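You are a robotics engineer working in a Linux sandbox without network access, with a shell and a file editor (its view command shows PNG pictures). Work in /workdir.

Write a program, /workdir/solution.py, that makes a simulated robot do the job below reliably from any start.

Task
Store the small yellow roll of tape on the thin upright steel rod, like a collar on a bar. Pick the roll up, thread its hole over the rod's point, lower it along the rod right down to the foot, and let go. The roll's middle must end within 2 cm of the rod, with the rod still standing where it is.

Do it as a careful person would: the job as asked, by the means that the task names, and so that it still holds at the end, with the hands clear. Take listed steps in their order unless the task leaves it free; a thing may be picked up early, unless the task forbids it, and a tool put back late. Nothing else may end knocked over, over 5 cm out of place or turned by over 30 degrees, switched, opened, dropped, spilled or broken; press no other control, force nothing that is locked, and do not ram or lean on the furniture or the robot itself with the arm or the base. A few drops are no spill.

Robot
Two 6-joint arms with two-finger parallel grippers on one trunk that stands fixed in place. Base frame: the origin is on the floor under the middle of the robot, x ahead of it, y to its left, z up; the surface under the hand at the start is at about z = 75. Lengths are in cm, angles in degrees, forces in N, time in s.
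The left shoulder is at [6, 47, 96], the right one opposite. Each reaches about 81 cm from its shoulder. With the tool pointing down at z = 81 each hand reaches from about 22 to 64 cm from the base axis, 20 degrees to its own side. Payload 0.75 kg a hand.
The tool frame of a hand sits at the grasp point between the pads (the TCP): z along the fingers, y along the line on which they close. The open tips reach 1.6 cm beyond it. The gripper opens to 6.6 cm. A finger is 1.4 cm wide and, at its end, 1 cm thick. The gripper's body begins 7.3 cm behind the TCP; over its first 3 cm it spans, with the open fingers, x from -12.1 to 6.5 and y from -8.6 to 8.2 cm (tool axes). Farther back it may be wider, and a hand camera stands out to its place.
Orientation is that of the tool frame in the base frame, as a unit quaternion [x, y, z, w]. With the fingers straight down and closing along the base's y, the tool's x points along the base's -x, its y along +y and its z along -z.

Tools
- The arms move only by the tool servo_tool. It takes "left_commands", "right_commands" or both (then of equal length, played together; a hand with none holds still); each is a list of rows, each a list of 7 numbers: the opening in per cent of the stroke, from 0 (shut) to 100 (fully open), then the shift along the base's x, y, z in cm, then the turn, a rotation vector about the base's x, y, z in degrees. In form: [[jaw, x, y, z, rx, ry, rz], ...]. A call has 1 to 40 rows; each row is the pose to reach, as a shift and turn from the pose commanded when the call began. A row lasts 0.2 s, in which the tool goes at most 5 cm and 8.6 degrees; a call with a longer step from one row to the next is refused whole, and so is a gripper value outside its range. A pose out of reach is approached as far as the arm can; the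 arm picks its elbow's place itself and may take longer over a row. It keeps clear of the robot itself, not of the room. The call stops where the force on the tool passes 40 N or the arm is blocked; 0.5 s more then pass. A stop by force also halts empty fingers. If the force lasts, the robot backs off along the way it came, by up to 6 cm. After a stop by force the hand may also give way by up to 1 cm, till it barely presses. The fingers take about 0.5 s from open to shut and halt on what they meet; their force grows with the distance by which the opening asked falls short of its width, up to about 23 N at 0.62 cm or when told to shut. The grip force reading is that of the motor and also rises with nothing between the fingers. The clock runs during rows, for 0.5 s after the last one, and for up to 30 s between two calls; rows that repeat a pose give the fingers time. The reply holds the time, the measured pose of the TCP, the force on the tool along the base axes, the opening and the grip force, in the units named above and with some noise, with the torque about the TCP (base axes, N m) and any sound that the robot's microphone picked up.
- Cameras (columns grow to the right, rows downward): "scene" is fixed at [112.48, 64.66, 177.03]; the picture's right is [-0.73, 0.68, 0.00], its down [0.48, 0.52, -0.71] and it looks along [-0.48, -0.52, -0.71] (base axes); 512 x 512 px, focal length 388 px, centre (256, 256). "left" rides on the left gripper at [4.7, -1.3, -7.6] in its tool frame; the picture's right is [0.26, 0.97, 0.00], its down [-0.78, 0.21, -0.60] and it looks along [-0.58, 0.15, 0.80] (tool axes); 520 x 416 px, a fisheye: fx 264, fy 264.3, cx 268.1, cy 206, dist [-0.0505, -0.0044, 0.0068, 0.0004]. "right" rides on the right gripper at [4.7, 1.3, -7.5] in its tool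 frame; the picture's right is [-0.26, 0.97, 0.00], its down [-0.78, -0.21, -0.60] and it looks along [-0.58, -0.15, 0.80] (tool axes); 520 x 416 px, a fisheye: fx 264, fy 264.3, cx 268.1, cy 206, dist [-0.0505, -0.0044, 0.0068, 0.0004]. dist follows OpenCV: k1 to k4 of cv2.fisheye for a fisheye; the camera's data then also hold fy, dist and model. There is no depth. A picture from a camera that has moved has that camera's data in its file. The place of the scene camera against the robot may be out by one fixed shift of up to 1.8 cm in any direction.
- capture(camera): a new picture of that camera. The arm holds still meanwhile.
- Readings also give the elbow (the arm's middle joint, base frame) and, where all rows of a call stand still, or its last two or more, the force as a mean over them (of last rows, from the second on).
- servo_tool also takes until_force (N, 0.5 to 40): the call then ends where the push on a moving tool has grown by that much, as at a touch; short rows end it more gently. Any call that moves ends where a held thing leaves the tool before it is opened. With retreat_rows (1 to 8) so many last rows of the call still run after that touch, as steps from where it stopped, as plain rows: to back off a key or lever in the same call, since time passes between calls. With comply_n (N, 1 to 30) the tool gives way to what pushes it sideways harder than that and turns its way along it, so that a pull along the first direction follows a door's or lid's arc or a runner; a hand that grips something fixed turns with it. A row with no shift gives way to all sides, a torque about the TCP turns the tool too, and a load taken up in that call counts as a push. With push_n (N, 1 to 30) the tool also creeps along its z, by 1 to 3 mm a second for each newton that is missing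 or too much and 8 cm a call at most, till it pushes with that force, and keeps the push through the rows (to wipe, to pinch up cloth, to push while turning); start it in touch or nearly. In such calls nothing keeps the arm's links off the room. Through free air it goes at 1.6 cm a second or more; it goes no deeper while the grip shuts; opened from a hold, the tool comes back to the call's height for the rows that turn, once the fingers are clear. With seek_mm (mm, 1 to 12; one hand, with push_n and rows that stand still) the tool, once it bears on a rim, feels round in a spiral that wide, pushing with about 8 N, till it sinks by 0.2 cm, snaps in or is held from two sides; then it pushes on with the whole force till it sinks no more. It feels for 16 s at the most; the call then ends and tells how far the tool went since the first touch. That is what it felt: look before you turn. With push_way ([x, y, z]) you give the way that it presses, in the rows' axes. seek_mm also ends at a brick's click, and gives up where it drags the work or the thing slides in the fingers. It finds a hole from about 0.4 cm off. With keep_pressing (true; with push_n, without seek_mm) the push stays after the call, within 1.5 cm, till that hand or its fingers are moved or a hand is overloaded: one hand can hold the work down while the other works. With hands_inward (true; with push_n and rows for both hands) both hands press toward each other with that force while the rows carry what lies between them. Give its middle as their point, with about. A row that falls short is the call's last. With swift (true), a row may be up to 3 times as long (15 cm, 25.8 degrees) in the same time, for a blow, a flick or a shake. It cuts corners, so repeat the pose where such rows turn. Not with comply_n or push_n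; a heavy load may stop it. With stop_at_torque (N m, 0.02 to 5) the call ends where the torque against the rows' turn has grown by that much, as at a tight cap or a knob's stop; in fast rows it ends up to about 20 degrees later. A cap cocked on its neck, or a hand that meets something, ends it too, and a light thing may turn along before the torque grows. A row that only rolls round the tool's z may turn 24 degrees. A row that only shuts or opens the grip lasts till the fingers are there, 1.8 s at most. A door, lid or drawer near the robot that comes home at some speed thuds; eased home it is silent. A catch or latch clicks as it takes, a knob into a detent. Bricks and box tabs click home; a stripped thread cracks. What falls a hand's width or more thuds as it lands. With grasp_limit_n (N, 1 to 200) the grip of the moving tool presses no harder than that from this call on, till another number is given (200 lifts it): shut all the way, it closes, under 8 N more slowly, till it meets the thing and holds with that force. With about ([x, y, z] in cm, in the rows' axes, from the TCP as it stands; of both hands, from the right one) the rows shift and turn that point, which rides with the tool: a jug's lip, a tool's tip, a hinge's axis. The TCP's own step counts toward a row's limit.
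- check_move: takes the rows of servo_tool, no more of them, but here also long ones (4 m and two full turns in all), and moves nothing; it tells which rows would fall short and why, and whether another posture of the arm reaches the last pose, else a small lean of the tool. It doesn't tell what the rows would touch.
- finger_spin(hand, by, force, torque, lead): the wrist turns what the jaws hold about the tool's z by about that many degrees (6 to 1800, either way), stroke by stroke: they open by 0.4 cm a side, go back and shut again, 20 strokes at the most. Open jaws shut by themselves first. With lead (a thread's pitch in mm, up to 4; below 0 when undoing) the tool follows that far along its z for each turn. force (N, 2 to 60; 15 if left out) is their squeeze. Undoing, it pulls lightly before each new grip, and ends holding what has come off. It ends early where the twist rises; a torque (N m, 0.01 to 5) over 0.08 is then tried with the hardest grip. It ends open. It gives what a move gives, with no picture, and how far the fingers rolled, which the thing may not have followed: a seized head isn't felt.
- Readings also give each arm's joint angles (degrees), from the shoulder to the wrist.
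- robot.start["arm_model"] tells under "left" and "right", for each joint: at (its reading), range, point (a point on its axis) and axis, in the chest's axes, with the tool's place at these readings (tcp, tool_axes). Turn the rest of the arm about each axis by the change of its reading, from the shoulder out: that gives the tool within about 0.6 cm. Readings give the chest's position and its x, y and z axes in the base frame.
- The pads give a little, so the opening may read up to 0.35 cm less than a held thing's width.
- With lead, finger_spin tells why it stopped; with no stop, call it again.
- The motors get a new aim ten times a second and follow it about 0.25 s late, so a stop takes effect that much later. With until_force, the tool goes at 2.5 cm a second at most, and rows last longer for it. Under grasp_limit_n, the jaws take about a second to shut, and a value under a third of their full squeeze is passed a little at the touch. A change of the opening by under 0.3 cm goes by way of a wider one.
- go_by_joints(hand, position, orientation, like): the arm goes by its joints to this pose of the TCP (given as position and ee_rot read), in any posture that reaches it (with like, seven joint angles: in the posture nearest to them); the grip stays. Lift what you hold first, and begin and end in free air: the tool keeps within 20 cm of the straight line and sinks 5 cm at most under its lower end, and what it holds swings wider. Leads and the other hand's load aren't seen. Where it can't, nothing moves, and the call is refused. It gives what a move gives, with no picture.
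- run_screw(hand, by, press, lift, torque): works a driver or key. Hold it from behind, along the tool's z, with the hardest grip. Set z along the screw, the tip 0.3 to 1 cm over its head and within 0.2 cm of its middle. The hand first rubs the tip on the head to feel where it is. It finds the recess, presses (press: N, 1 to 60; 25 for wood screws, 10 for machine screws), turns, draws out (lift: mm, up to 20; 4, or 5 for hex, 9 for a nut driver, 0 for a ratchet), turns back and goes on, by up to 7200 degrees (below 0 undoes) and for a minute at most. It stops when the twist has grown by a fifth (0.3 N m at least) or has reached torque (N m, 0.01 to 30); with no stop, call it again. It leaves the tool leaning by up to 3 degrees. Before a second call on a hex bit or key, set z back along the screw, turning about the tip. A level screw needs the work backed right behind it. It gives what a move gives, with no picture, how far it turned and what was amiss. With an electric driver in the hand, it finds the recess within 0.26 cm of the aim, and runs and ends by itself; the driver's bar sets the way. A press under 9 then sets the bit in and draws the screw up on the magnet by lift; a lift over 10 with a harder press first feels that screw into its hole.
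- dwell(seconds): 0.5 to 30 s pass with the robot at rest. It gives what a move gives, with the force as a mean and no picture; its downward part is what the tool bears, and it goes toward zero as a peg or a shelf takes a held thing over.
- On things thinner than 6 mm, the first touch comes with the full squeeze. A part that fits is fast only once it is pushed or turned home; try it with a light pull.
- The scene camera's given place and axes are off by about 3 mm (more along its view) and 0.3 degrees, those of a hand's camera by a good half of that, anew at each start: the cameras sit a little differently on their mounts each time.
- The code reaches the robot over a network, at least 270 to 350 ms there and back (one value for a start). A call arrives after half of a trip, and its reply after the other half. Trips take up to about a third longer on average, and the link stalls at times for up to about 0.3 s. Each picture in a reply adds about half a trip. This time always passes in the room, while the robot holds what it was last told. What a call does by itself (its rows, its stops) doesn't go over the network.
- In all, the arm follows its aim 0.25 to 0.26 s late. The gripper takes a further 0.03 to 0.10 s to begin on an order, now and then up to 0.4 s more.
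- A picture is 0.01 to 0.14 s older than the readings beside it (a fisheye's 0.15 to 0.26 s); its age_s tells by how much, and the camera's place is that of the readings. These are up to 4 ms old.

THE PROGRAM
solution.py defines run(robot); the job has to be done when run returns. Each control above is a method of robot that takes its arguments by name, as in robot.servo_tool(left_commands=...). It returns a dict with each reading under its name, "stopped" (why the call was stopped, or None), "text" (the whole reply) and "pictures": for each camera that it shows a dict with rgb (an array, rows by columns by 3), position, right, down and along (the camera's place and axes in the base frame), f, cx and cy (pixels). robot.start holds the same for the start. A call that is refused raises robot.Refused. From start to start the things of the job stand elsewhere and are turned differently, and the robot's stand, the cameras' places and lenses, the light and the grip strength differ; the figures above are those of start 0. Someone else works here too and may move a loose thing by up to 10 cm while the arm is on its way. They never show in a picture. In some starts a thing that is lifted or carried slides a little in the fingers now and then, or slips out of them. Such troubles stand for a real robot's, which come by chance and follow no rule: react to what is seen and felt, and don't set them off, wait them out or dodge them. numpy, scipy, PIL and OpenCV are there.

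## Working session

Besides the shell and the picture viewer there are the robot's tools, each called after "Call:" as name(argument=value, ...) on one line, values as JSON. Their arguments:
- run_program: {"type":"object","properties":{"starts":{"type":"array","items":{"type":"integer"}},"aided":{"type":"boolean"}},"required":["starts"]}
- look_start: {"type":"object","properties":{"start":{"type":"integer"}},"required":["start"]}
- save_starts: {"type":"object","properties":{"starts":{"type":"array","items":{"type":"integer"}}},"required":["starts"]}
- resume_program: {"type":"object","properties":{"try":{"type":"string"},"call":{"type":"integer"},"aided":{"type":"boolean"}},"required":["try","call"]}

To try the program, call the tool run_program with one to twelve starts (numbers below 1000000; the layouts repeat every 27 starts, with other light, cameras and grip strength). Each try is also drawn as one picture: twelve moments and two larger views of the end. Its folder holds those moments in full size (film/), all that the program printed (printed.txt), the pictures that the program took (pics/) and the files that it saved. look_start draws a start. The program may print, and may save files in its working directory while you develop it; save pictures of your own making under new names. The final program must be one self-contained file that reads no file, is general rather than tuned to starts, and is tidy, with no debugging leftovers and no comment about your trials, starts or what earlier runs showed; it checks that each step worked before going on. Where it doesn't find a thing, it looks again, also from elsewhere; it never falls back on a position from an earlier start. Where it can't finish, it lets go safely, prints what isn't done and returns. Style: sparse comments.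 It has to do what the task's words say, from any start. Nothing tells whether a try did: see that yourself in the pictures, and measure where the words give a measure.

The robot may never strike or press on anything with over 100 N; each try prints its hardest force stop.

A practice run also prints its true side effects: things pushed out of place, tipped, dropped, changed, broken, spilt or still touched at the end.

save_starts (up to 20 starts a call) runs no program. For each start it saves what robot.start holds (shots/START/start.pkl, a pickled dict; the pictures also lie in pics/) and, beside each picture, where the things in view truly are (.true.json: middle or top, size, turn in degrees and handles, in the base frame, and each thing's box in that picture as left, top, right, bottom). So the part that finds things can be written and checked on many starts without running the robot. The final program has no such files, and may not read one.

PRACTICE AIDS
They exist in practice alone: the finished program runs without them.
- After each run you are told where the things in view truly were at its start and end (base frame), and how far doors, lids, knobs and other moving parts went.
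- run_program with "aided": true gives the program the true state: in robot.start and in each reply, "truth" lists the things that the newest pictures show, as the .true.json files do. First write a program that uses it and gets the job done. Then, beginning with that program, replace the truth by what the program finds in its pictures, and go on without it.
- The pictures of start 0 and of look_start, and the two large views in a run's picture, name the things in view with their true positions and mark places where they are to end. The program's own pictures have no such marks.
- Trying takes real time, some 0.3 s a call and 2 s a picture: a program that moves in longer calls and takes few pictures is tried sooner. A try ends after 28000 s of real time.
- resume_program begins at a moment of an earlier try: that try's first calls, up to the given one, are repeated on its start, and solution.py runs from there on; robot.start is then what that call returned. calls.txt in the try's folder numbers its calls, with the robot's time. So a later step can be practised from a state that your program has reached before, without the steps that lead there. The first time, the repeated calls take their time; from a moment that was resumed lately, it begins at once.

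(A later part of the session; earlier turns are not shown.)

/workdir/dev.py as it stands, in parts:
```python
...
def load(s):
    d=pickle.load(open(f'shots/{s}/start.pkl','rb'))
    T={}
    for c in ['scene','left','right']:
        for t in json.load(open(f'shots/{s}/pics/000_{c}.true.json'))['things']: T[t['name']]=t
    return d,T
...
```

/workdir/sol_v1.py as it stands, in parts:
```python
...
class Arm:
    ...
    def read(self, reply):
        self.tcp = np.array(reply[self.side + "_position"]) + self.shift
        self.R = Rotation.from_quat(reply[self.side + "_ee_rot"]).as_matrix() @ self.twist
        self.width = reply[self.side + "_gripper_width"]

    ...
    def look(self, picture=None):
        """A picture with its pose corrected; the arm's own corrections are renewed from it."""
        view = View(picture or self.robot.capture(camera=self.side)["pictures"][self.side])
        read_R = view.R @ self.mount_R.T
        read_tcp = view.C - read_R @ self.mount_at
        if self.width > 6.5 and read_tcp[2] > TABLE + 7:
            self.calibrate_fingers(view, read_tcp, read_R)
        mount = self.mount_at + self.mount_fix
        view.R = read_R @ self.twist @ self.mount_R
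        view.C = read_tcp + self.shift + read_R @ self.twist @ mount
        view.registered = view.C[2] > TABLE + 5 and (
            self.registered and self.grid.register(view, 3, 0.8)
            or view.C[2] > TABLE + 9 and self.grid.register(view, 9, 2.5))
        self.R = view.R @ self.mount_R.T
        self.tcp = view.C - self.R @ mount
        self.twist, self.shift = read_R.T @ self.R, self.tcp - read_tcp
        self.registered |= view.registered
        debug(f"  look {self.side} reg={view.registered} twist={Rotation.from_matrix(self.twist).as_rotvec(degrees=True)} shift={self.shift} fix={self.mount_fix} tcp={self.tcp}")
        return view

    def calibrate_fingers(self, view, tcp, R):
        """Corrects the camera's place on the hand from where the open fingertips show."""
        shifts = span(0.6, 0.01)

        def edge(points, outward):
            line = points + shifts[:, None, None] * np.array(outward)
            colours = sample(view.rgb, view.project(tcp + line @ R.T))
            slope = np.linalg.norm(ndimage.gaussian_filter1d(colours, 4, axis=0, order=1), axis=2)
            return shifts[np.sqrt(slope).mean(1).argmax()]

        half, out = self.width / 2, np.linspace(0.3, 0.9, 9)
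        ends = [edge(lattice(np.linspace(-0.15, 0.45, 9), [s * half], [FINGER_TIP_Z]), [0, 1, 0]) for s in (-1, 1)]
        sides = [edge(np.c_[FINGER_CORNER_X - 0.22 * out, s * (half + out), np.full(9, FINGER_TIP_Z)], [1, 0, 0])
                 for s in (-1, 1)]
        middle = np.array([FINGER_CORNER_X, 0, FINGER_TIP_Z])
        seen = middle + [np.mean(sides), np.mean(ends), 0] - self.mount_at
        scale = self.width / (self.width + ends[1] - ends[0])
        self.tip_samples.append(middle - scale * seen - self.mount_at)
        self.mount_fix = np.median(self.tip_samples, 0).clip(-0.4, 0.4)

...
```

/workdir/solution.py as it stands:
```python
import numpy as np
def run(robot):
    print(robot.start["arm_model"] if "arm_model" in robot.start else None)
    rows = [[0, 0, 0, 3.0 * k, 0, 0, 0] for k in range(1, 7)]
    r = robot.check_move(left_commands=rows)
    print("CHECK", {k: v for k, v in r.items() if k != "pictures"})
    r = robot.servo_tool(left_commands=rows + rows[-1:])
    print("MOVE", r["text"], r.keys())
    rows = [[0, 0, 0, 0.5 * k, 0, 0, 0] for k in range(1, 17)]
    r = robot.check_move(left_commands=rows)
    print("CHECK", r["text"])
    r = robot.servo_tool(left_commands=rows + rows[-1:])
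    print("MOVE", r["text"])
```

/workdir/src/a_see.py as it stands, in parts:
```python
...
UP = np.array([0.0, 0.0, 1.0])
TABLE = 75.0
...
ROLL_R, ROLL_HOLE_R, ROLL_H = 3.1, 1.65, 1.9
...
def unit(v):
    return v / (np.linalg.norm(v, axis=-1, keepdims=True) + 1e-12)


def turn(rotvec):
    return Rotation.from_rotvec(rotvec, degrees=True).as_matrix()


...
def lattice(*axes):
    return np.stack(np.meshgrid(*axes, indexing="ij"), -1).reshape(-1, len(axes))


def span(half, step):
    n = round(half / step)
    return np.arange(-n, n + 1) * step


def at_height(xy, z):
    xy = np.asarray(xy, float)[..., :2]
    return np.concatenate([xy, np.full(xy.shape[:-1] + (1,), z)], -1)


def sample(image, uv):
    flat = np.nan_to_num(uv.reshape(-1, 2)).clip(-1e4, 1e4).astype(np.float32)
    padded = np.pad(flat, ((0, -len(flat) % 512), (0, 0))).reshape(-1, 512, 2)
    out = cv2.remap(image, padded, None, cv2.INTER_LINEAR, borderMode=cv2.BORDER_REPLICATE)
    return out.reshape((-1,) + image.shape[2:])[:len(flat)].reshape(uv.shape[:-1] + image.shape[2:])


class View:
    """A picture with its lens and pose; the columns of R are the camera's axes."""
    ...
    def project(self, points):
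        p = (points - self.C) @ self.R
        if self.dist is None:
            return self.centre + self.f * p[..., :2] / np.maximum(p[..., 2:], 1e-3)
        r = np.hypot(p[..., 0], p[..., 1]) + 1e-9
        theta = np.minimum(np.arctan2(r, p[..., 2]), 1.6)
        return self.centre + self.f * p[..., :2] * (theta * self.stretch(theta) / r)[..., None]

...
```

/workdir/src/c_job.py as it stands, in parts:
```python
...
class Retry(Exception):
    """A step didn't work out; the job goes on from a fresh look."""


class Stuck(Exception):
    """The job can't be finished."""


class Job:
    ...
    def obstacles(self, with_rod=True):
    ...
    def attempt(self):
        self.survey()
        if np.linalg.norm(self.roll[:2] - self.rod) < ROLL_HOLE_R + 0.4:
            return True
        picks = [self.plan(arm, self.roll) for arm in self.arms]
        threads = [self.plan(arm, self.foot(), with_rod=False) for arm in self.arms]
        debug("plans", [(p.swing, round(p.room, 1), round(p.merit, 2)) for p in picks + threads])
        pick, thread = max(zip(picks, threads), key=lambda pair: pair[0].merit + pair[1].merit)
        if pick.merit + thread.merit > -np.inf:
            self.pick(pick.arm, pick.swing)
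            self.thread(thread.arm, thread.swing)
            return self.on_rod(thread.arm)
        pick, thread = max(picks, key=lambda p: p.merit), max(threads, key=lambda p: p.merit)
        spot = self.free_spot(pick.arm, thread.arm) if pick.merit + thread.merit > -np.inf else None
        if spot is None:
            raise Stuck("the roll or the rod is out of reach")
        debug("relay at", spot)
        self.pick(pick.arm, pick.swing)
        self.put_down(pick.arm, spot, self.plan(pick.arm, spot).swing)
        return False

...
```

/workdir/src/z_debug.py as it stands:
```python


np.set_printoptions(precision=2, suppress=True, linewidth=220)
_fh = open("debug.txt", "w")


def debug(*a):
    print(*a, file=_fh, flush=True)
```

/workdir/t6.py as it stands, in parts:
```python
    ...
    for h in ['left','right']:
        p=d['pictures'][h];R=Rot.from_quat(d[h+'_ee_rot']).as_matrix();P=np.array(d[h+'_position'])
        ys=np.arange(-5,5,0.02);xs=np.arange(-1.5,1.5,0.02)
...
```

```bash
cd /workdir && cat dev.py t8.py t9.py summ.py; ls shots/0
```

```text
import pickle,json,numpy as np,cv2
from scipy.spatial.transform import Rotation as Rot
def load(s):
    d=pickle.load(open(f'shots/{s}/start.pkl','rb'))
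    T={}
    for c in ['scene','left','right']:
        for t in json.load(open(f'shots/{s}/pics/000_{c}.true.json'))['things']: T[t['name']]=t
    return d,T
def Rm(p): 
    R=np.array([p['right'],p['down'],p['along']],float)
    u,_,v=np.linalg.svd(R); return u@v
def proj(p,X,R=None,C=None):
    R=Rm(p) if R is None else R; C=np.array(p['position']) if C is None else C
    Y=(np.asarray(X,float)-C)@R.T
    if p.get('model')=='fisheye':
        r=np.hypot(Y[...,0],Y[...,1])+1e-9; th=np.arctan2(r,Y[...,2]); k=p['dist']
        td=th*(1+k[0]*th**2+k[1]*th**4+k[2]*th**6+k[3]*th**8)
        return np.stack([p['cx']+p['f']*td*Y[...,0]/r,p['cy']+p['fy']*td*Y[...,1]/r],-1)
    return np.stack([p['cx']+p['f']*Y[...,0]/Y[...,2],p['cy']+p['f']*Y[...,1]/Y[...,2]],-1)
def ortho(p,z=75,x=(10,110),y=(-65,65),s=6,R=None,C=None):
    xs=np.arange(x[0],x[1],1/s);ys=np.arange(y[0],y[1],1/s)
    X=np.stack(list(np.meshgrid(xs,ys,indexing='ij'))+[np.full((len(xs),len(ys)),z)],-1)
    uv=proj(p,X,R,C).astype(np.float32)
    return cv2.remap(p['rgb'],uv[...,0],uv[...,1],cv2.INTER_LINEAR)
def save(n,a): cv2.imwrite('pics/'+n+'.png',np.ascontiguousarray(a[...,::-1]) if a.ndim==3 else a)

from scipy.optimize import least_squares
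def rays(p,uv):
    uv=np.asarray(uv,float)
    if p.get('model')=='fisheye':
        x=(uv[...,0]-p['cx'])/p['f'];y=(uv[...,1]-p['cy'])/p['fy'];td=np.hypot(x,y)+1e-9;th=td.copy();k=p['dist']
        for _ in range(8): th=td/(1+k[0]*th**2+k[1]*th**4+k[2]*th**6+k[3]*th**8)
        return np.stack([np.sin(th)*x/td,np.sin(th)*y/td,np.cos(th)],-1)
    v=np.stack([(uv[...,0]-p['cx'])/p['f'],(uv[...,1]-p['cy'])/p['f'],np.ones(uv.shape[:-1])],-1)
    return v/np.linalg.norm(v,axis=-1,keepdims=True)

from scipy import ndimage as ndi
def find_holes(p,R,C,tc,s=5):
    x0,y0=tc[0]-40,tc[1]-60
    o=ortho(p,75,(x0,x0+80),(y0,y0+120),s,R,C).astype(np.float32)
    o=cv2.GaussianBlur(o,(0,0),0.7)
    gx=cv2.Sobel(o,cv2.CV_32F,1,0);gy=cv2.Sobel(o,cv2.CV_32F,0,1)
    jxx=(gx*gx).sum(2);jyy=(gy*gy).sum(2);jxy=(gx*gy).sum(2);m=np.sqrt(jxx+jyy)
    w=1/(m**2+40**2)
    c2=(jxx-jyy)*w;s2=2*jxy*w
    k=int(2.2*s);yy,xx=np.mgrid[-k:k+1,-k:k+1];r=np.hypot(xx,yy);a=np.arctan2(yy,xx)
    ring=np.exp(-(r-1.4*s)**2/2/0.8**2);ring/=ring.sum()
    sc=cv2.filter2D(c2,-1,ring*np.cos(2*a))+cv2.filter2D(s2,-1,ring*np.sin(2*a))
    pk=np.argwhere((sc==ndi.maximum_filter(sc,5*s))&(sc>0.33))
    pk=[q for q in pk if 0<q[0]<sc.shape[0]-1 and 0<q[1]<sc.shape[1]-1]
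    out=[]
    for i,j in pk:
        di=(sc[i-1,j]-sc[i+1,j])/2/(sc[i-1,j]-2*sc[i,j]+sc[i+1,j]-1e-9);dj=(sc[i,j-1]-sc[i,j+1])/2/(sc[i,j-1]-2*sc[i,j]+sc[i,j+1]-1e-9)
        out.append([x0+(i+di)/s,y0+(j+dj)/s,75])
    return np.array(out).reshape(-1,3)
def truepose(p,tc,init=None):
    R=Rm(p);C=np.array(p['position'],float)
    if init is not None: R=R@Rot.from_rotvec(init,degrees=True).as_matrix().T
    G=np.array([[tc[0]+10*i,tc[1]+10*j,75] for i in range(-3,4) for j in range(-5,6)],float)
    for it in range(3):
        H=find_holes(p,R,C,tc)
        uv=proj(p,H,R,C);ok=(uv[:,0]>0)&(uv[:,0]<p['rgb'].shape[1])&(uv[:,1]>0)&(uv[:,1]<p['rgb'].shape[0])
        d=rays(p,uv[ok])
        if len(d)<5: return None
        g=G-C;g/=np.linalg.norm(g,axis=1)[:,None]
        if it==0:
            a=np.arange(-9,9.1,1.5) if init is None else np.arange(-4,4.1,1)
            W=np.stack(np.meshgrid(a,a,a),-1).reshape(-1,3)
            Q=Rot.from_rotvec(W,degrees=True).as_matrix()
            D=np.einsum('nij,mj->nmi',Q,d@R)
            ang=np.degrees(np.arccos(np.clip((D@g.T).max(2),-1,1)))
            b=np.exp(-ang**2/2/1.2**2).sum(1).argmax(); R=R@Q[b].T
        for sc in (1.5,0.7,0.3):
            g=G-C;g/=np.linalg.norm(g,axis=1)[:,None]
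            idx=((d@R)@g.T).argmax(1)
            def f(x):
                v=G[idx]-C-x[3:];v/=np.linalg.norm(v,axis=1)[:,None]
                return np.r_[np.degrees(Rot.from_rotvec(x[:3]).apply(d@R)-v).ravel(),(C+x[3:]-p['position'])*0.02]
            r=least_squares(f,np.zeros(6),loss='cauchy',f_scale=sc*0.5)
            R=R@Rot.from_rotvec(r.x[:3]).as_matrix().T;C=C+r.x[3:]
        e=np.linalg.norm(r.fun[:-3].reshape(-1,3),axis=1)
    return R,C,int((e<0.4).sum()),len(e),float(np.median(e))
import sys,time;sys.path.insert(0,'src')
from a_see import *
from dev import load
np.set_printoptions(precision=2,suppress=True,linewidth=200)
for s in range(int(sys.argv[1]),int(sys.argv[2])):
    d,T=load(s);t0=time.time()
    v=View(d['pictures']['scene']);g=Grid(find_holes(v));ok=g.register(v,1.5,2.5)
    tc=np.array(T['welding table top']['top']);off=(g.nearest(tc)-tc)[:2]
    o=f"{s} {int(ok)} off{off}"
    for h in ['left','right']:
        w=View(d['pictures'][h]);C0=w.C;k=g.register(w,9,2.5);o+=f" {h[0]}{int(k)}{(w.C-C0)[:2]-off}"
    pl=lattice(np.arange(20,80,.3),np.arange(-55,55,.3));sc=rod_score(v,pl)
    b=pl[sc.argmax()];p,q=locate_rod([v],b,1,.2)
    far=np.linalg.norm(pl-off-T['thin pointed rod']['centre'][:2],axis=1)>12
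    o+=f" rod{p-off-T['thin pointed rod']['centre'][:2]} {q[0]:.2f}/{sc[far].max():.2f}"
    y=yellow_patch(v);o+=f" tape{None if y is None else v.meet(v.rays(y),76)[:2]-off-T['insulating tape']['centre'][:2]}"
    p,q=find_blue_roll(v);o+=f" blue{p-off-T['masking tape']['centre'][:2] if 'masking tape' in T else p} {q:.2f} {time.time()-t0:.1f}s"
    print(o)
from solution import *
from dev import load
class R: pass
class G:
    def register(s,*a): return False
o=[]
for s in range(40):
    d,T=load(s);r=R();r.start=d
    for h in ('left','right'):
        a=Arm(r,h,G());a.look(d['pictures'][h]);o.append(a.tip_samples[0])
o=np.array(o);print(np.median(o[::2],0),o[::2].std(0),np.median(o[1::2],0),o[1::2].std(0),np.abs(o).max(0));print(np.corrcoef(o.T))
import pickle,json,numpy as np
for s in range(40):
    d=pickle.load(open(f'shots/{s}/start.pkl','rb'))
    T={};seen={}
    for c in ['scene','left','right']:
        for t in json.load(open(f'shots/{s}/pics/000_{c}.true.json'))['things']:
            T[t['name']]=t; seen.setdefault(t['name'],'');seen[t['name']]+=c[0]
    a=T.get('insulating tape');r=T.get('thin pointed rod');m=T.get('masking tape')
    am=d['arm_model']
    print(s,'tape',a and a['centre'],a and a['size'],seen.get('insulating tape'),'rod',r and r['centre'],r and r['size'][2],seen.get('thin pointed rod'),'mask',m and m['centre'][:2],'sh',am['left']['point'][1],d['chest position'],[k for k in T if k not in('insulating tape','thin pointed rod','masking tape','welding table top')])
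pics
start.pkl
```

```bash
cd /workdir && sed -n 40,75p runs/004_start18/debug.txt; ls runs/004_start18/pics runs/004_start9/pics | head -90 | tr '\n' ' '; cat > mont.py <<'EOF'
import sys,cv2,numpy as np,glob
def mont(files,out,cols=3,scale=1.0):
    ims=[]
    for f in files:
        im=cv2.imread(f); c=np.zeros((512 if 'scene' in ''.join(files) else 416,520,3),np.uint8); h,w=im.shape[:2]; c[:h,:w]=im[:c.shape[0],:520]
        cv2.putText(c,'/'.join(f.split('/')[-3::2]),(4,14),0,0.45,(0,0,255),1); ims.append(c)
    while len(ims)%cols: ims.append(0*ims[0])
    m=np.vstack([np.hstack(ims[i:i+cols]) for i in range(0,len(ims),cols)])
    cv2.imwrite(out,cv2.resize(m,None,fx=scale,fy=scale,interpolation=cv2.INTER_AREA))
if __name__=='__main__':
    run=sys.argv[1]; fs=[]
    for n in sys.argv[2:]: fs+=sorted(glob.glob(f'runs/{run}/pics/{int(n):03d}_*.png'))
    mont(fs,'pics/a.png',min(3,len(fs)))
EOF
python mont.py 004_start18 11 12 13 15 16 18; ls -la pics/a.png
```

```text
  move left t=48.5 cmd=[47.96 27.25 97.59] sw=0 lean=34.8 roll=1.8 lag=[-1.52  1.65 16.26] w=6.09 F=[-4.0, 0.8, -3.0] q=[24.  0.  0. 78.  1. 75. -3.]
  look left reg=True twist=[-0.06 -0.16 -1.77] shift=[ 0.14 -0.05  0.47] fix=[-0.4  -0.12  0.2 ] tcp=[ 46.54  28.86 114.35]
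  hold [0.22 0.01 0.94] 43.9 0.97
rod [53.18 18.26] [1.   0.94]
  move left t=53.0 cmd=[52.54 18.6  95.44] sw=0 lean=50.1 roll=1.7 lag=[-1.68  1.78 16.61] w=6.09 F=[-5.4, 3.5, -0.2] q=[30.  6.  0. 81.  1. 52. -3.]
  move left t=58.0 cmd=[54.21 16.83 76.33] sw=0 lean=50.1 roll=1.7 lag=[-1.6   1.74 16.87] w=6.09 F=[2.3, -1.8, 6.8] q=[ 31.  18.   0. 101.   2.  18.  -4.]
  look left reg=True twist=[ 0.02 -0.16 -1.85] shift=[0.11 0.1  0.24] fix=[-0.4  -0.12  0.2 ] tcp=[52.66 18.66 93.41]
  hold [0.21 0.01 0.95] 43.9 0.96
hover 3.0 [-0.08  0.06 -0.01] [53.25 18.3 ] [0.98 0.94 0.57]
  move left t=61.3 cmd=[54.29 16.77 74.54] sw=0 lean=50.1 roll=1.9 lag=[-1.72  1.74 16.83] w=6.09 F=[2.7, -2.0, 6.4] q=[ 31.  20.   0. 102.   2.  16.  -4.]
  look left reg=True twist=[-0.01 -0.16 -1.87] shift=[0.14 0.07 0.24] fix=[-0.4  -0.12  0.2 ] tcp=[52.65 18.61 91.59]
  hold [0.21 0.01 0.95] 43.9 0.96
hover 1.2 [-0.11  0.02 -0.03] [53.27 18.29] [0.99 0.94 0.66]
  move left t=64.8 cmd=[54.4  16.75 70.87] sw=0 lean=50.1 roll=1.9 lag=[-1.76  1.7  16.82] w=6.09 F=[2.9, -2.3, 6.8] q=[ 31.  24.   0. 104.   4.  10.  -6.]
  look left reg=True twist=[ 0.01 -0.25 -1.81] shift=[0.07 0.12 0.19] fix=[-0.4  -0.12  0.2 ] tcp=[52.65 18.58 87.88]
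  hold [0.21 0.01 0.94] 43.9 0.94
lower 87.15 [-0.2   0.05 -0.11]
  move left t=67.9 cmd=[54.51 16.76 66.52] sw=0 lean=50.0 roll=1.8 lag=[-1.71  1.59 16.97] w=6.09 F=[3.2, -0.4, 6.0] q=[ 31.  29.   0. 105.  11.   4. -13.]
  look left reg=True twist=[-0.02 -0.22 -1.86] shift=[0.07 0.1  0.15] fix=[-0.4  -0.12  0.2 ] tcp=[52.81 18.49 83.63]
  hold [0.21 0.01 0.95] 43.9 0.91
lower 82.75 [-0.04 -0.04  0.04]
  move left t=70.5 cmd=[54.45 16.85 62.4 ] sw=0 lean=50.0 roll=1.8 lag=[-1.69  1.64 19.26] w=6.09 F=[3.0, 0.9, 5.0] q=[ 31.  32.   0. 105.  19.   1. -21.]
  look left reg=True twist=[ 0.02 -0.27 -1.8 ] shift=[0.1  0.24 0.13] fix=[-0.4  -0.12  0.2 ] tcp=[52.82 18.74 81.75]
  hold [0.21 0.01 0.95] 43.9 0.92
lower 78.75 [-0.03  0.21  2.16]
  move left t=72.9 cmd=[54.39 16.7  58.17] sw=0 lean=49.9 roll=1.8 lag=[-1.66  1.83 23.16] w=6.09 F=[0.6, 1.5, 5.2] q=[ 31.  32.   0. 105.  21.   1. -23.]
  look left reg=True twist=[-0.06 -0.24 -1.82] shift=[0.05 0.17 0.13] fix=[-0.4  -0.12  0.2 ] tcp=[52.73 18.74 81.4 ]
  hold [0.21 0.01 0.95] 43.8 0.92
lower 76.75 [-0.12  0.21  3.81]
  move left t=76.7 cmd=[54.39 16.7  54.26] sw=0 lean=49.9 roll=1.8 lag=[-1.78  1.76 23.39] w=6.09 F=[-6.5, 2.4, 8.8] q=[ 31.  37.   0. 105.  -3.  -5.   1.]
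  move left t=78.0 cmd=[54.39 16.7  53.98] sw=0 lean=49.9 roll=1.8 lag=[-1.71  1.71 23.64] w=6.09 F=[-7.7, 3.0, 11.0] q=[ 31.  38.   0. 105.  -3.  -5.   1.]
  move left t=79.2 cmd=[54.39 16.7  53.72] sw=0 lean=49.9 roll=1.8 lag=[-1.63  1.65 23.88] w=6.09 F=[-6.7, 4.5, 13.2] q=[ 31.  38.   0. 105.  -3.  -6.   1.]
  jaw 100 6.6
  move left t=84.0 cmd=[53.53 17.21 57.22] sw=0 lean=49.9 roll=1.8 lag=[-2.16  2.05 21.17] w=6.6 F=[11.1, -8.0, -11.6] q=[ 31.  34.   0. 108.  -8.  -3.   6.]
  move left t=86.0 cmd=[48.41 20.33 64.22] sw=0 lean=49.9 roll=1.8 lag=[-1.7   1.97 21.8 ] w=6.6 F=[11.7, -8.1, -8.8] q=[ 31.  16.   0. 121.  -6.   2.   4.]
  look left reg=True twist=[-0.11 -0.29 -1.9 ] shift=[ 0.13 -0.04  0.13] fix=[-0.4  -0.12  0.2 ] tcp=[46.75 22.28 86.15]
runs/004_start18/pics: 000_left.json 000_left.png 000_right.json 000_right.png 000_scene.json 000_scene.png 005_scene.json 005_scene.png 006_left.json 006_left.png 007_right.json 007_right.png 010_left.json 010_left.png 011_scene.json 011_scene.png 013_left.json 013_left.png 015_left.json 015_left.png 018_left.json 018_left.png 020_left.json 020_left.png 022_left.json 022_left.png 026_left.json 026_left.png 030_left.json 030_left.png 032_left.json 032_left.png 034_scene.json 034_scene.png 038_left.json 038_left.png 040_left.json 040_left.png 043_left.json 043_left.png 045_left.json 045_left.png 048_left.json 048_left.png 050_left.json 050_left.png 059_left.json 059_left.png  runs/004_start9/pics: 000_left.json 000_left.png 000_right.json 000_right.png 000_scene.json 000_scene.png 004_scene.json 004_scene.png 005_left.json 005_left.png 006_right.json 006_right.png 009_left.json 009_left.png 010_scene.json 010_scene.png 014_left.json 014_left.png 015_scene.json 015_scene.png 017_left.json 017_left.png 020_left.json 020_left.png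 022_left.json 022_left.png 024_left.json 024_left.png 027_left.json 027_left.png 031_left.json 031_left.png 033_left.json 033_left.png 036_left.json 036_left.png 037_scene.json 037_scene.png 041_left.json -rw-r--r-- 1 agent agent 1308258 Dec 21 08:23 pics/a.png
```

```bash
cd /workdir && python mont.py 004_start18 10 26 30 38 40 48 && echo ok
```

```text
ok
```

View /workdir/pics/a.png

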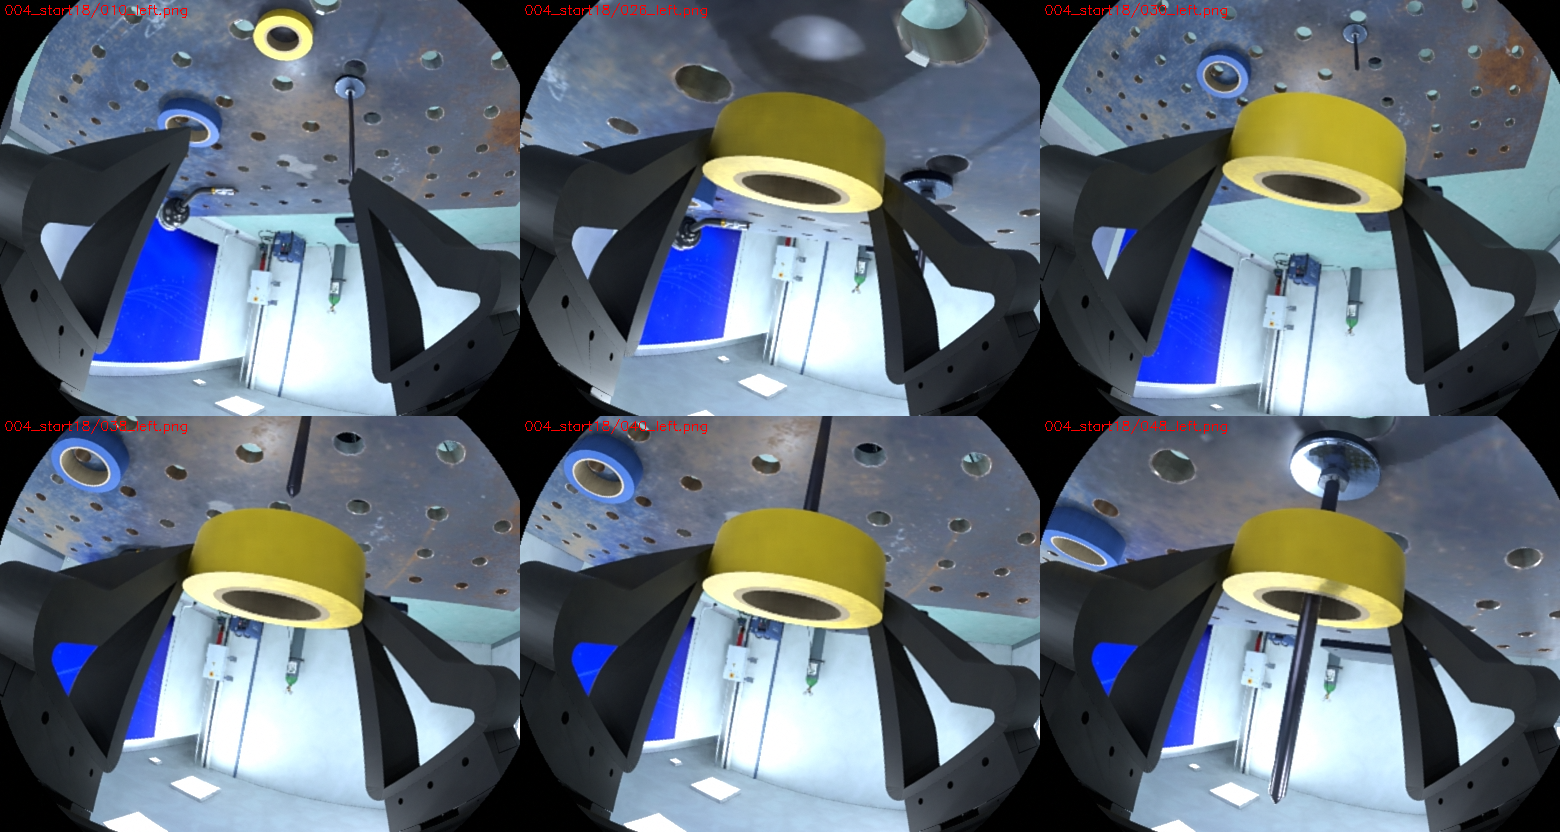

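```bash
cd /workdir && cp -r src src_v1 && cat > src/b_arm.py <<'EOF'


# ---------------------------------------------------------------- the arms

# yaw is the hand's heading about the vertical, lean its angle from straight down.
Pose = namedtuple("Pose", "tcp yaw lean")

LEAN = 52.0
GRIP = np.array([0.3, 0.0, 0.95])
TRAVEL_Z = 98.0
LINK, HAND = 30.3, 20.0
FINGER_TIP_Z, FINGER_CORNER_X = 1.6, 0.85
TRUNK_X, TRUNK_Z = 18.0, 83.5

# The open hand as boxes in the tool's axes: x from, x to, half width in y, z from, z to.
HAND_BOXES = np.array([
    [-1.0, 0.9, 4.6, 0.0, 1.6], [-1.5, 1.2, 5.8, -2.0, 0.0], [-2.0, 1.6, 7.2, -4.0, -2.0],
    [-3.0, 2.5, 8.4, -7.3, -4.0], [-5.0, 6.5, 8.6, -10.5, -7.3], [-12.1, 0.0, 3.5, -13.5, -7.3],
    [-6.0, 4.0, 3.5, -23.0, -10.5]])


class Retry(Exception):
    """A step didn't work out; the job goes on from a fresh look."""


class Stuck(Exception):
    """The job can't be finished."""


def tool_axes(yaw, lean):
    return Rotation.from_euler("ZY", [yaw, 180 - lean], degrees=True).as_matrix()


def heading(R):
    return unit(np.cross(R[:, 1], UP))


def pose_at(centre, grip, yaw, lean=LEAN, back=0.0, up=0.0):
    """The pose that brings the hand's point grip to centre, or stands back and up from there."""
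    R = tool_axes(yaw, lean)
    return Pose(centre - R @ grip - back * heading(R) + up * UP, yaw, lean)


class Arm:
    """One arm; tcp and R are where its tool truly is, by the readings and the last picture."""

    def __init__(self, robot, side, grid):
        self.robot, self.side, self.grid = robot, side, grid
        start = robot.start
        self.shoulder = np.add(start["chest position"], start["arm_model"][side]["point"][1])
        self.twist, self.offset, self.registered = np.eye(3), np.zeros(3), False
        self.jaw = 100.0
        self.read(start)
        view = View(start["pictures"][side])
        self.mount_R, self.mount_at = self.R.T @ view.R, self.R.T @ (view.C - self.tcp)
        self.mount_fix, self.tip_samples = np.zeros(3), []

    def read(self, reply):
        self.tcp = np.array(reply[self.side + "_position"]) + self.offset
        self.R = Rotation.from_quat(reply[self.side + "_ee_rot"]).as_matrix() @ self.twist
        self.width = reply[self.side + "_gripper_width"]

    def bearing(self, point):
        return np.degrees(np.arctan2(point[1] - self.shoulder[1], point[0] - self.shoulder[0]))

    def pose(self):
        ahead, bearing = heading(self.R), self.bearing(self.tcp)
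        swing = (np.degrees(np.arctan2(ahead[1], ahead[0])) - bearing + 180) % 360 - 180
        return Pose(self.tcp, bearing + swing, np.degrees(np.arctan2(self.R[:, 2] @ ahead, -self.R[2, 2])))

    def play(self, path):
        """Runs through (tcp, R) pairs. Reckoned from the measured pose, the arm's lag cancels out."""
        tcp, R = self.tcp, self.R
        path = path + path[-1:]
        for first in range(0, len(path), 40):
            part = path[first:first + 40]
            rows = [[self.jaw, *(p - tcp), *Rotation.from_matrix(r @ R.T).as_rotvec(degrees=True)] for p, r in part]
            reply = self.robot.servo_tool(**{self.side + "_commands": np.array(rows).tolist()})
            self.read(reply)
            tcp, R = part[-1]
            debug(f"  move {self.side} t={reply['t']} to={tcp} miss={self.tcp - tcp} turn={Rotation.from_matrix(R.T @ self.R).as_rotvec(degrees=True)} w={self.width} F={reply[self.side + '_ft_force']} q={np.round(reply[self.side + '_joint angles'])}")
            if reply["stopped"]:
                raise Retry(f"the {self.side} arm was stopped: {reply['stopped']}")
            if "out of reach" in reply["text"] or np.linalg.norm(self.tcp - tcp) > 6:
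                debug(reply["text"])
                raise Retry(f"the {self.side} arm fell short of its goal")

    def move(self, *goals, speed=4.0):
        last, path = self.pose(), []
        rest = Rotation.from_matrix(tool_axes(last.yaw, last.lean).T @ self.R).as_rotvec(degrees=True)
        for goal in goals:
            angle = np.hypot(goal.yaw - last.yaw, goal.lean - last.lean) + np.linalg.norm(rest)
            count = int(max(np.linalg.norm(goal.tcp - last.tcp) / speed, angle / (1.6 * max(speed, 2)))) + 1
            for k in np.arange(1, count + 1) / count:
                tcp, yaw, lean = [a + k * (b - a) for a, b in zip(last, goal)]
                path.append((tcp, tool_axes(yaw, lean) @ turn((1 - k) * rest)))
            last, rest = goal, np.zeros(3)
        self.play(path)

    def shift(self, step, speed=1.0):
        count = int(np.linalg.norm(step) / speed) + 1
        self.play([(self.tcp + step * k / count, self.R) for k in range(1, count + 1)])

    def set_jaw(self, opening):
        self.jaw = opening
        self.play([(self.tcp, self.R)] * 4)

    def holds(self):
        return self.jaw == 0 and abs(self.width - 2 * ROLL_R + 0.15) < 0.5

    def above(self, point, yaw, z=TRAVEL_Z):
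        """A travelling pose: steep enough to see the table and to keep the wrist bent down."""
        lean = np.interp(np.linalg.norm((point - self.shoulder)[:2]), [58, 70], [35, LEAN])
        return Pose(at_height(point, z), yaw, float(lean))

    def travel(self, goal):
        if self.tcp[2] < TRAVEL_Z - 2.5:
            self.shift((TRAVEL_Z + 1 - self.tcp[2]) * UP, 2.5)
        here = self.pose()
        steeper = self.above(here.tcp, here.yaw, max(here.tcp[2], TRAVEL_Z))
        self.move(*[steeper] * bool(here.lean > steeper.lean + 5), goal, speed=3.0 if self.jaw == 0 else 4.0)

    def lookout(self, x, y):
        point = np.array([x, y * np.sign(self.shoulder[1]), 104.0])
        if np.linalg.norm(self.tcp - point) > 3:
            self.travel(self.above(point, self.bearing(point), point[2]))

    def park(self):
        self.lookout(28, 40)

    def look(self, picture=None):
        """A picture with its pose corrected; the arm's own corrections are renewed from it."""
        view = View(picture or self.robot.capture(camera=self.side)["pictures"][self.side])
        read_R = view.R @ self.mount_R.T
        read_tcp = view.C - read_R @ self.mount_at
        if self.width > 6.5 and read_tcp[2] > TABLE + 7:
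            self.calibrate_fingers(view, read_tcp, read_R)
        mount = self.mount_at + self.mount_fix
        view.R = read_R @ self.twist @ self.mount_R
        view.C = read_tcp + self.offset + read_R @ self.twist @ mount
        view.registered = view.C[2] > TABLE + 5 and (
            self.registered and self.grid.register(view, 3, 0.8)
            or view.C[2] > TABLE + 9 and self.grid.register(view, 9, 2.5))
        self.R = view.R @ self.mount_R.T
        self.tcp = view.C - self.R @ mount
        self.twist, self.offset = read_R.T @ self.R, self.tcp - read_tcp
        self.registered |= view.registered
        debug(f"  look {self.side} reg={view.registered} twist={Rotation.from_matrix(self.twist).as_rotvec(degrees=True)} offset={self.offset} fix={self.mount_fix} tcp={self.tcp}")
        return view

    def calibrate_fingers(self, view, tcp, R):
        """Corrects the camera's place on the hand from where the open fingertips show."""
        shifts = span(0.6, 0.01)

        def edge(points, outward):
            line = points + shifts[:, None, None] * np.array(outward)
            colours = sample(view.rgb, view.project(tcp + line @ R.T))
            slope = np.linalg.norm(ndimage.gaussian_filter1d(colours, 4, axis=0, order=1), axis=2)
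            return shifts[np.sqrt(slope).mean(1).argmax()]

        half, out = self.width / 2, np.linspace(0.3, 0.9, 9)
        ends = [edge(lattice(np.linspace(-0.15, 0.45, 9), [s * half], [FINGER_TIP_Z]), [0, 1, 0]) for s in (-1, 1)]
        sides = [edge(np.c_[FINGER_CORNER_X - 0.22 * out, s * (half + out), np.full(9, FINGER_TIP_Z)], [1, 0, 0])
                 for s in (-1, 1)]
        middle = np.array([FINGER_CORNER_X, 0, FINGER_TIP_Z])
        seen = middle + [np.mean(sides), np.mean(ends), 0] - self.mount_at
        scale = self.width / (self.width + ends[1] - ends[0])
        self.tip_samples.append(middle - scale * seen - self.mount_at)
        self.mount_fix = np.median(self.tip_samples, 0).clip(-0.4, 0.4)

    def posture(self, pose):
        """Wrist, elbow and the wrist's three angles at this pose; None if it is out of reach."""
        R = tool_axes(pose.yaw, pose.lean)
        wrist = pose.tcp - HAND * R[:, 2]
        reach = wrist - self.shoulder
        length, outward = np.linalg.norm(reach), unit(at_height(reach, 0))
        if not 18 < length < 57.5:
            return None
        rise = np.arccos(length / 2 / LINK) + np.arcsin(reach[2] / length)
        elbow = self.shoulder + LINK * (np.cos(rise) * outward + np.sin(rise) * UP)
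        forearm, across = unit(wrist - elbow), np.cross(UP, outward)
        bent = np.array([np.cross(across, forearm), across, forearm]) @ R
        angles = np.arctan2(bent[1, 2], bent[0, 2]), np.arccos(bent[2, 2]), np.arctan2(bent[2, 1], -bent[2, 0])
        return wrist, elbow, np.degrees(angles)

    def clearance(self, pose, obstacles):
        """Room left round the hand and forearm; -inf out of reach or with the wrist nearly straight."""
        posture = self.posture(pose)
        if posture is None:
            return -np.inf
        wrist, elbow, (twist, bend, roll) = posture
        if not 15 < bend < 100 or max(abs(twist), abs(roll)) > 160:
            return -np.inf
        x0, x1, y, z0, z1 = HAND_BOXES.T
        low, high = np.stack([x0, -y, z0], 1), np.stack([x1, y, z1], 1)
        local = ((obstacles - pose.tcp) @ tool_axes(pose.yaw, pose.lean))[:, None]
        outside = np.maximum(low - local, local - high)
        hand = np.linalg.norm(outside.clip(0), axis=2) + outside.max(2).clip(None, 0)
        forearm = np.linalg.norm(obstacles[:, None] - np.linspace(wrist, elbow, 12), axis=2) - 3.5
        return min(hand.min(), forearm.min())
EOF
cat src/a_see.py src/b_arm.py src/z_debug.py > tmp_arm.py; cat > t10.py <<'EOF'
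from tmp_arm import *
from dev import load
class R: pass
d,T=load(0);r=R();r.start=d
a=Arm(r,'left',None)
print(a.posture(a.pose())[2], d['left_joint angles'])
b=Arm(r,'right',None)
print(b.posture(b.pose())[2], d['right_joint angles'])
for rad in (30,38,45,55,65,71):
  for sw in (10,15,20,35,60,90,125):
    c=np.array([6+rad,47,76.]); o=[]
    for up in (0,8,14,21):
        p=a.posture(pose_at(c,GRIP,sw,up=up)); o.append(None if p is None else np.round(p[2]))
    p=a.posture(a.above(pose_at(c,GRIP,sw,back=7).tcp,sw)); o.append(None if p is None else np.round(p[2]))
    print(rad,sw,*o)
class G:
    def register(s,*a): return False
o=[]
for s in range(40):
    d,T=load(s);r=R();r.start=d
    for h in ('left','right'):
        a=Arm(r,h,G());a.look(d['pictures'][h]);o.append(a.tip_samples[0])
o=np.array(o);print(np.median(o[::2],0),o[::2].std(0),np.median(o[1::2],0),o[1::2].std(0),np.abs(o).max(0));print(np.corrcoef(o.T))
EOF
python t10.py
```

```text
[ -0.37  93.93 -52.65] [52.8, 21.1, 0.0, 65.4, 0.0, 94.4, 52.7]
[ 0.3  83.32 40.03] [40.4, 6.8, 0.0, 90.7, 0.0, 83.2, 40.2]
30 10 None None None [ 51.  22. -62.] [ 20.  48. -36.]
30 15 None None None [ 59.  29. -76.] [ 27.  51. -50.]
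30 20 None None None [ 62.  36. -85.] [ 32.  55. -62.]
30 35 [116.  52. 180.] [  97.   46. -152.] [  79.   46. -127.] [  63.   53. -102.] [ 37.  64. -87.]
30 60 [  78.   53. -166.] [  68.   58. -147.] [  61.   64. -132.] [  55.   73. -118.] [  36.   76. -111.]
30 90 [  49.   66. -157.] [  46.   74. -147.] [  44.   82. -140.] [  44.   91. -130.] [  29.   89. -128.]
30 125 [  28.   82. -160.] [  28.   91. -155.] [  28.   99. -151.] [  29.  109. -146.] [  19.  104. -146.]
38 10 [ 161.   47. -178.] [ 151.   29. -165.] [ 126.   17. -139.] [ 61.  16. -71.] [ 19.  38. -31.]
38 15 [ 152.   47. -176.] [ 138.   31. -159.] [ 112.   22. -130.] [ 67.  22. -82.] [ 25.  40. -44.]
38 20 [ 142.   46. -174.] [ 127.   33. -154.] [ 102.   27. -126.] [ 68.  28. -88.] [ 31.  44. -56.]
38 35 [ 115.   46. -166.] [  99.   41. -144.] [  83.   41. -123.] [  66.   45. -100.] [ 38.  55. -80.]
38 60 [  78.   54. -152.] [  69.   57. -137.] [  63.   62. -125.] [  58.   68. -113.] [  37.   72. -103.]
38 90 [  50.   71. -147.] [  48.   77. -139.] [  47.   83. -132.] [  46.   91. -124.] [  31.   91. -121.]
38 125 [  30.   92. -152.] [  30.   99. -148.] [  31.  106. -144.] [  33.  114. -138.] [  22.  111. -140.]
45 10 [ 159.   37. -173.] [ 148.   23. -160.] [ 121.   14. -132.] [ 60.  14. -69.] [ 17.  34. -29.]
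45 15 [ 149.   37. -169.] [ 134.   25. -151.] [ 108.   19. -123.] [ 65.  20. -79.] [ 24.  37. -41.]
45 20 [ 139.   37. -165.] [ 122.   28. -145.] [  98.   24. -119.] [ 67.  26. -85.] [ 29.  40. -52.]
45 35 [ 110.   41. -153.] [  95.   38. -134.] [  81.   39. -116.] [ 65.  43. -96.] [ 37.  52. -75.]
45 60 [  74.   54. -140.] [  67.   57. -128.] [  62.   61. -118.] [  58.   67. -107.] [ 37.  71. -97.]
45 90 [  50.   76. -137.] [  49.   81. -130.] [  48.   87. -124.] [  48.   94. -116.] [  32.   95. -114.]
45 125 [  32.  103. -144.] [  33.  109. -139.] [  35.  115. -135.] None None
55 10 [ 150.   23. -161.] [ 130.   14. -139.] [ 89.  11. -98.] [ 43.  16. -51.] [ 15.  36. -25.]
55 15 [ 137.   25. -153.] [ 114.   18. -129.] [ 85.  17. -98.] [ 52.  21. -63.] [ 21.  38. -36.]
55 20 [ 125.   27. -146.] [ 103.   22. -123.] [ 81.  22. -98.] [ 56.  26. -71.] [ 26.  41. -45.]
55 35 [  96.   36. -132.] [  82.   36. -115.] [  71.   38. -100.] [ 59.  43. -85.] [ 34.  53. -67.]
55 60 [  67.   56. -122.] [  62.   60. -113.] [  59.   64. -105.] [ 55.  70. -96.] [ 36.  76. -88.]
55 90 None [  49.   92. -114.] None None None
55 125 None None None None None
65 10 [ 113.   11. -122.] [ 69.  11. -77.] [ 42.  16. -49.] [ 26.  24. -32.] [ 12.  43. -20.]
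65 15 [ 100.   16. -113.] [ 70.  17. -82.] [ 50.  20. -61.] [ 35.  28. -44.] [ 17.  46. -29.]
65 20 [  91.   21. -108.] [ 70.  22. -85.] [ 54.  26. -68.] [ 41.  33. -53.] [ 21.  49. -38.]
65 35 [  74.   36. -102.] [ 64.  39. -90.] [ 56.  42. -80.] [ 48.  48. -69.] [ 31.  59. -58.]
65 60 None None None None None
65 90 None None None None None
65 125 None None None None None
71 10 [ 53.  13. -60.] [ 35.  18. -41.] [ 25.  24. -31.] [ 18.  34. -23.] [ 16.  38. -23.]
71 15 [ 58.  18. -69.] [ 43.  23. -53.] [ 34.  28. -42.] [ 26.  37. -33.] [ 22.  41. -33.]
71 20 [ 60.  23. -74.] [ 47.  28. -61.] [ 39.  33. -51.] None [ 28.  45. -42.]
71 35 None None None None [ 38.  59. -60.]
71 60 None None None None None
71 90 None None None None None
71 125 None None None None None
[-0.05  0.05 -0.  ] [0.21 0.1  0.19] [ 0.    0.03 -0.04] [0.16 0.1  0.18] [0.54 0.35 0.65]
[[ 1.   -0.07 -0.7 ]
 [-0.07  1.   -0.  ]
 [-0.7  -0.    1.  ]]
```

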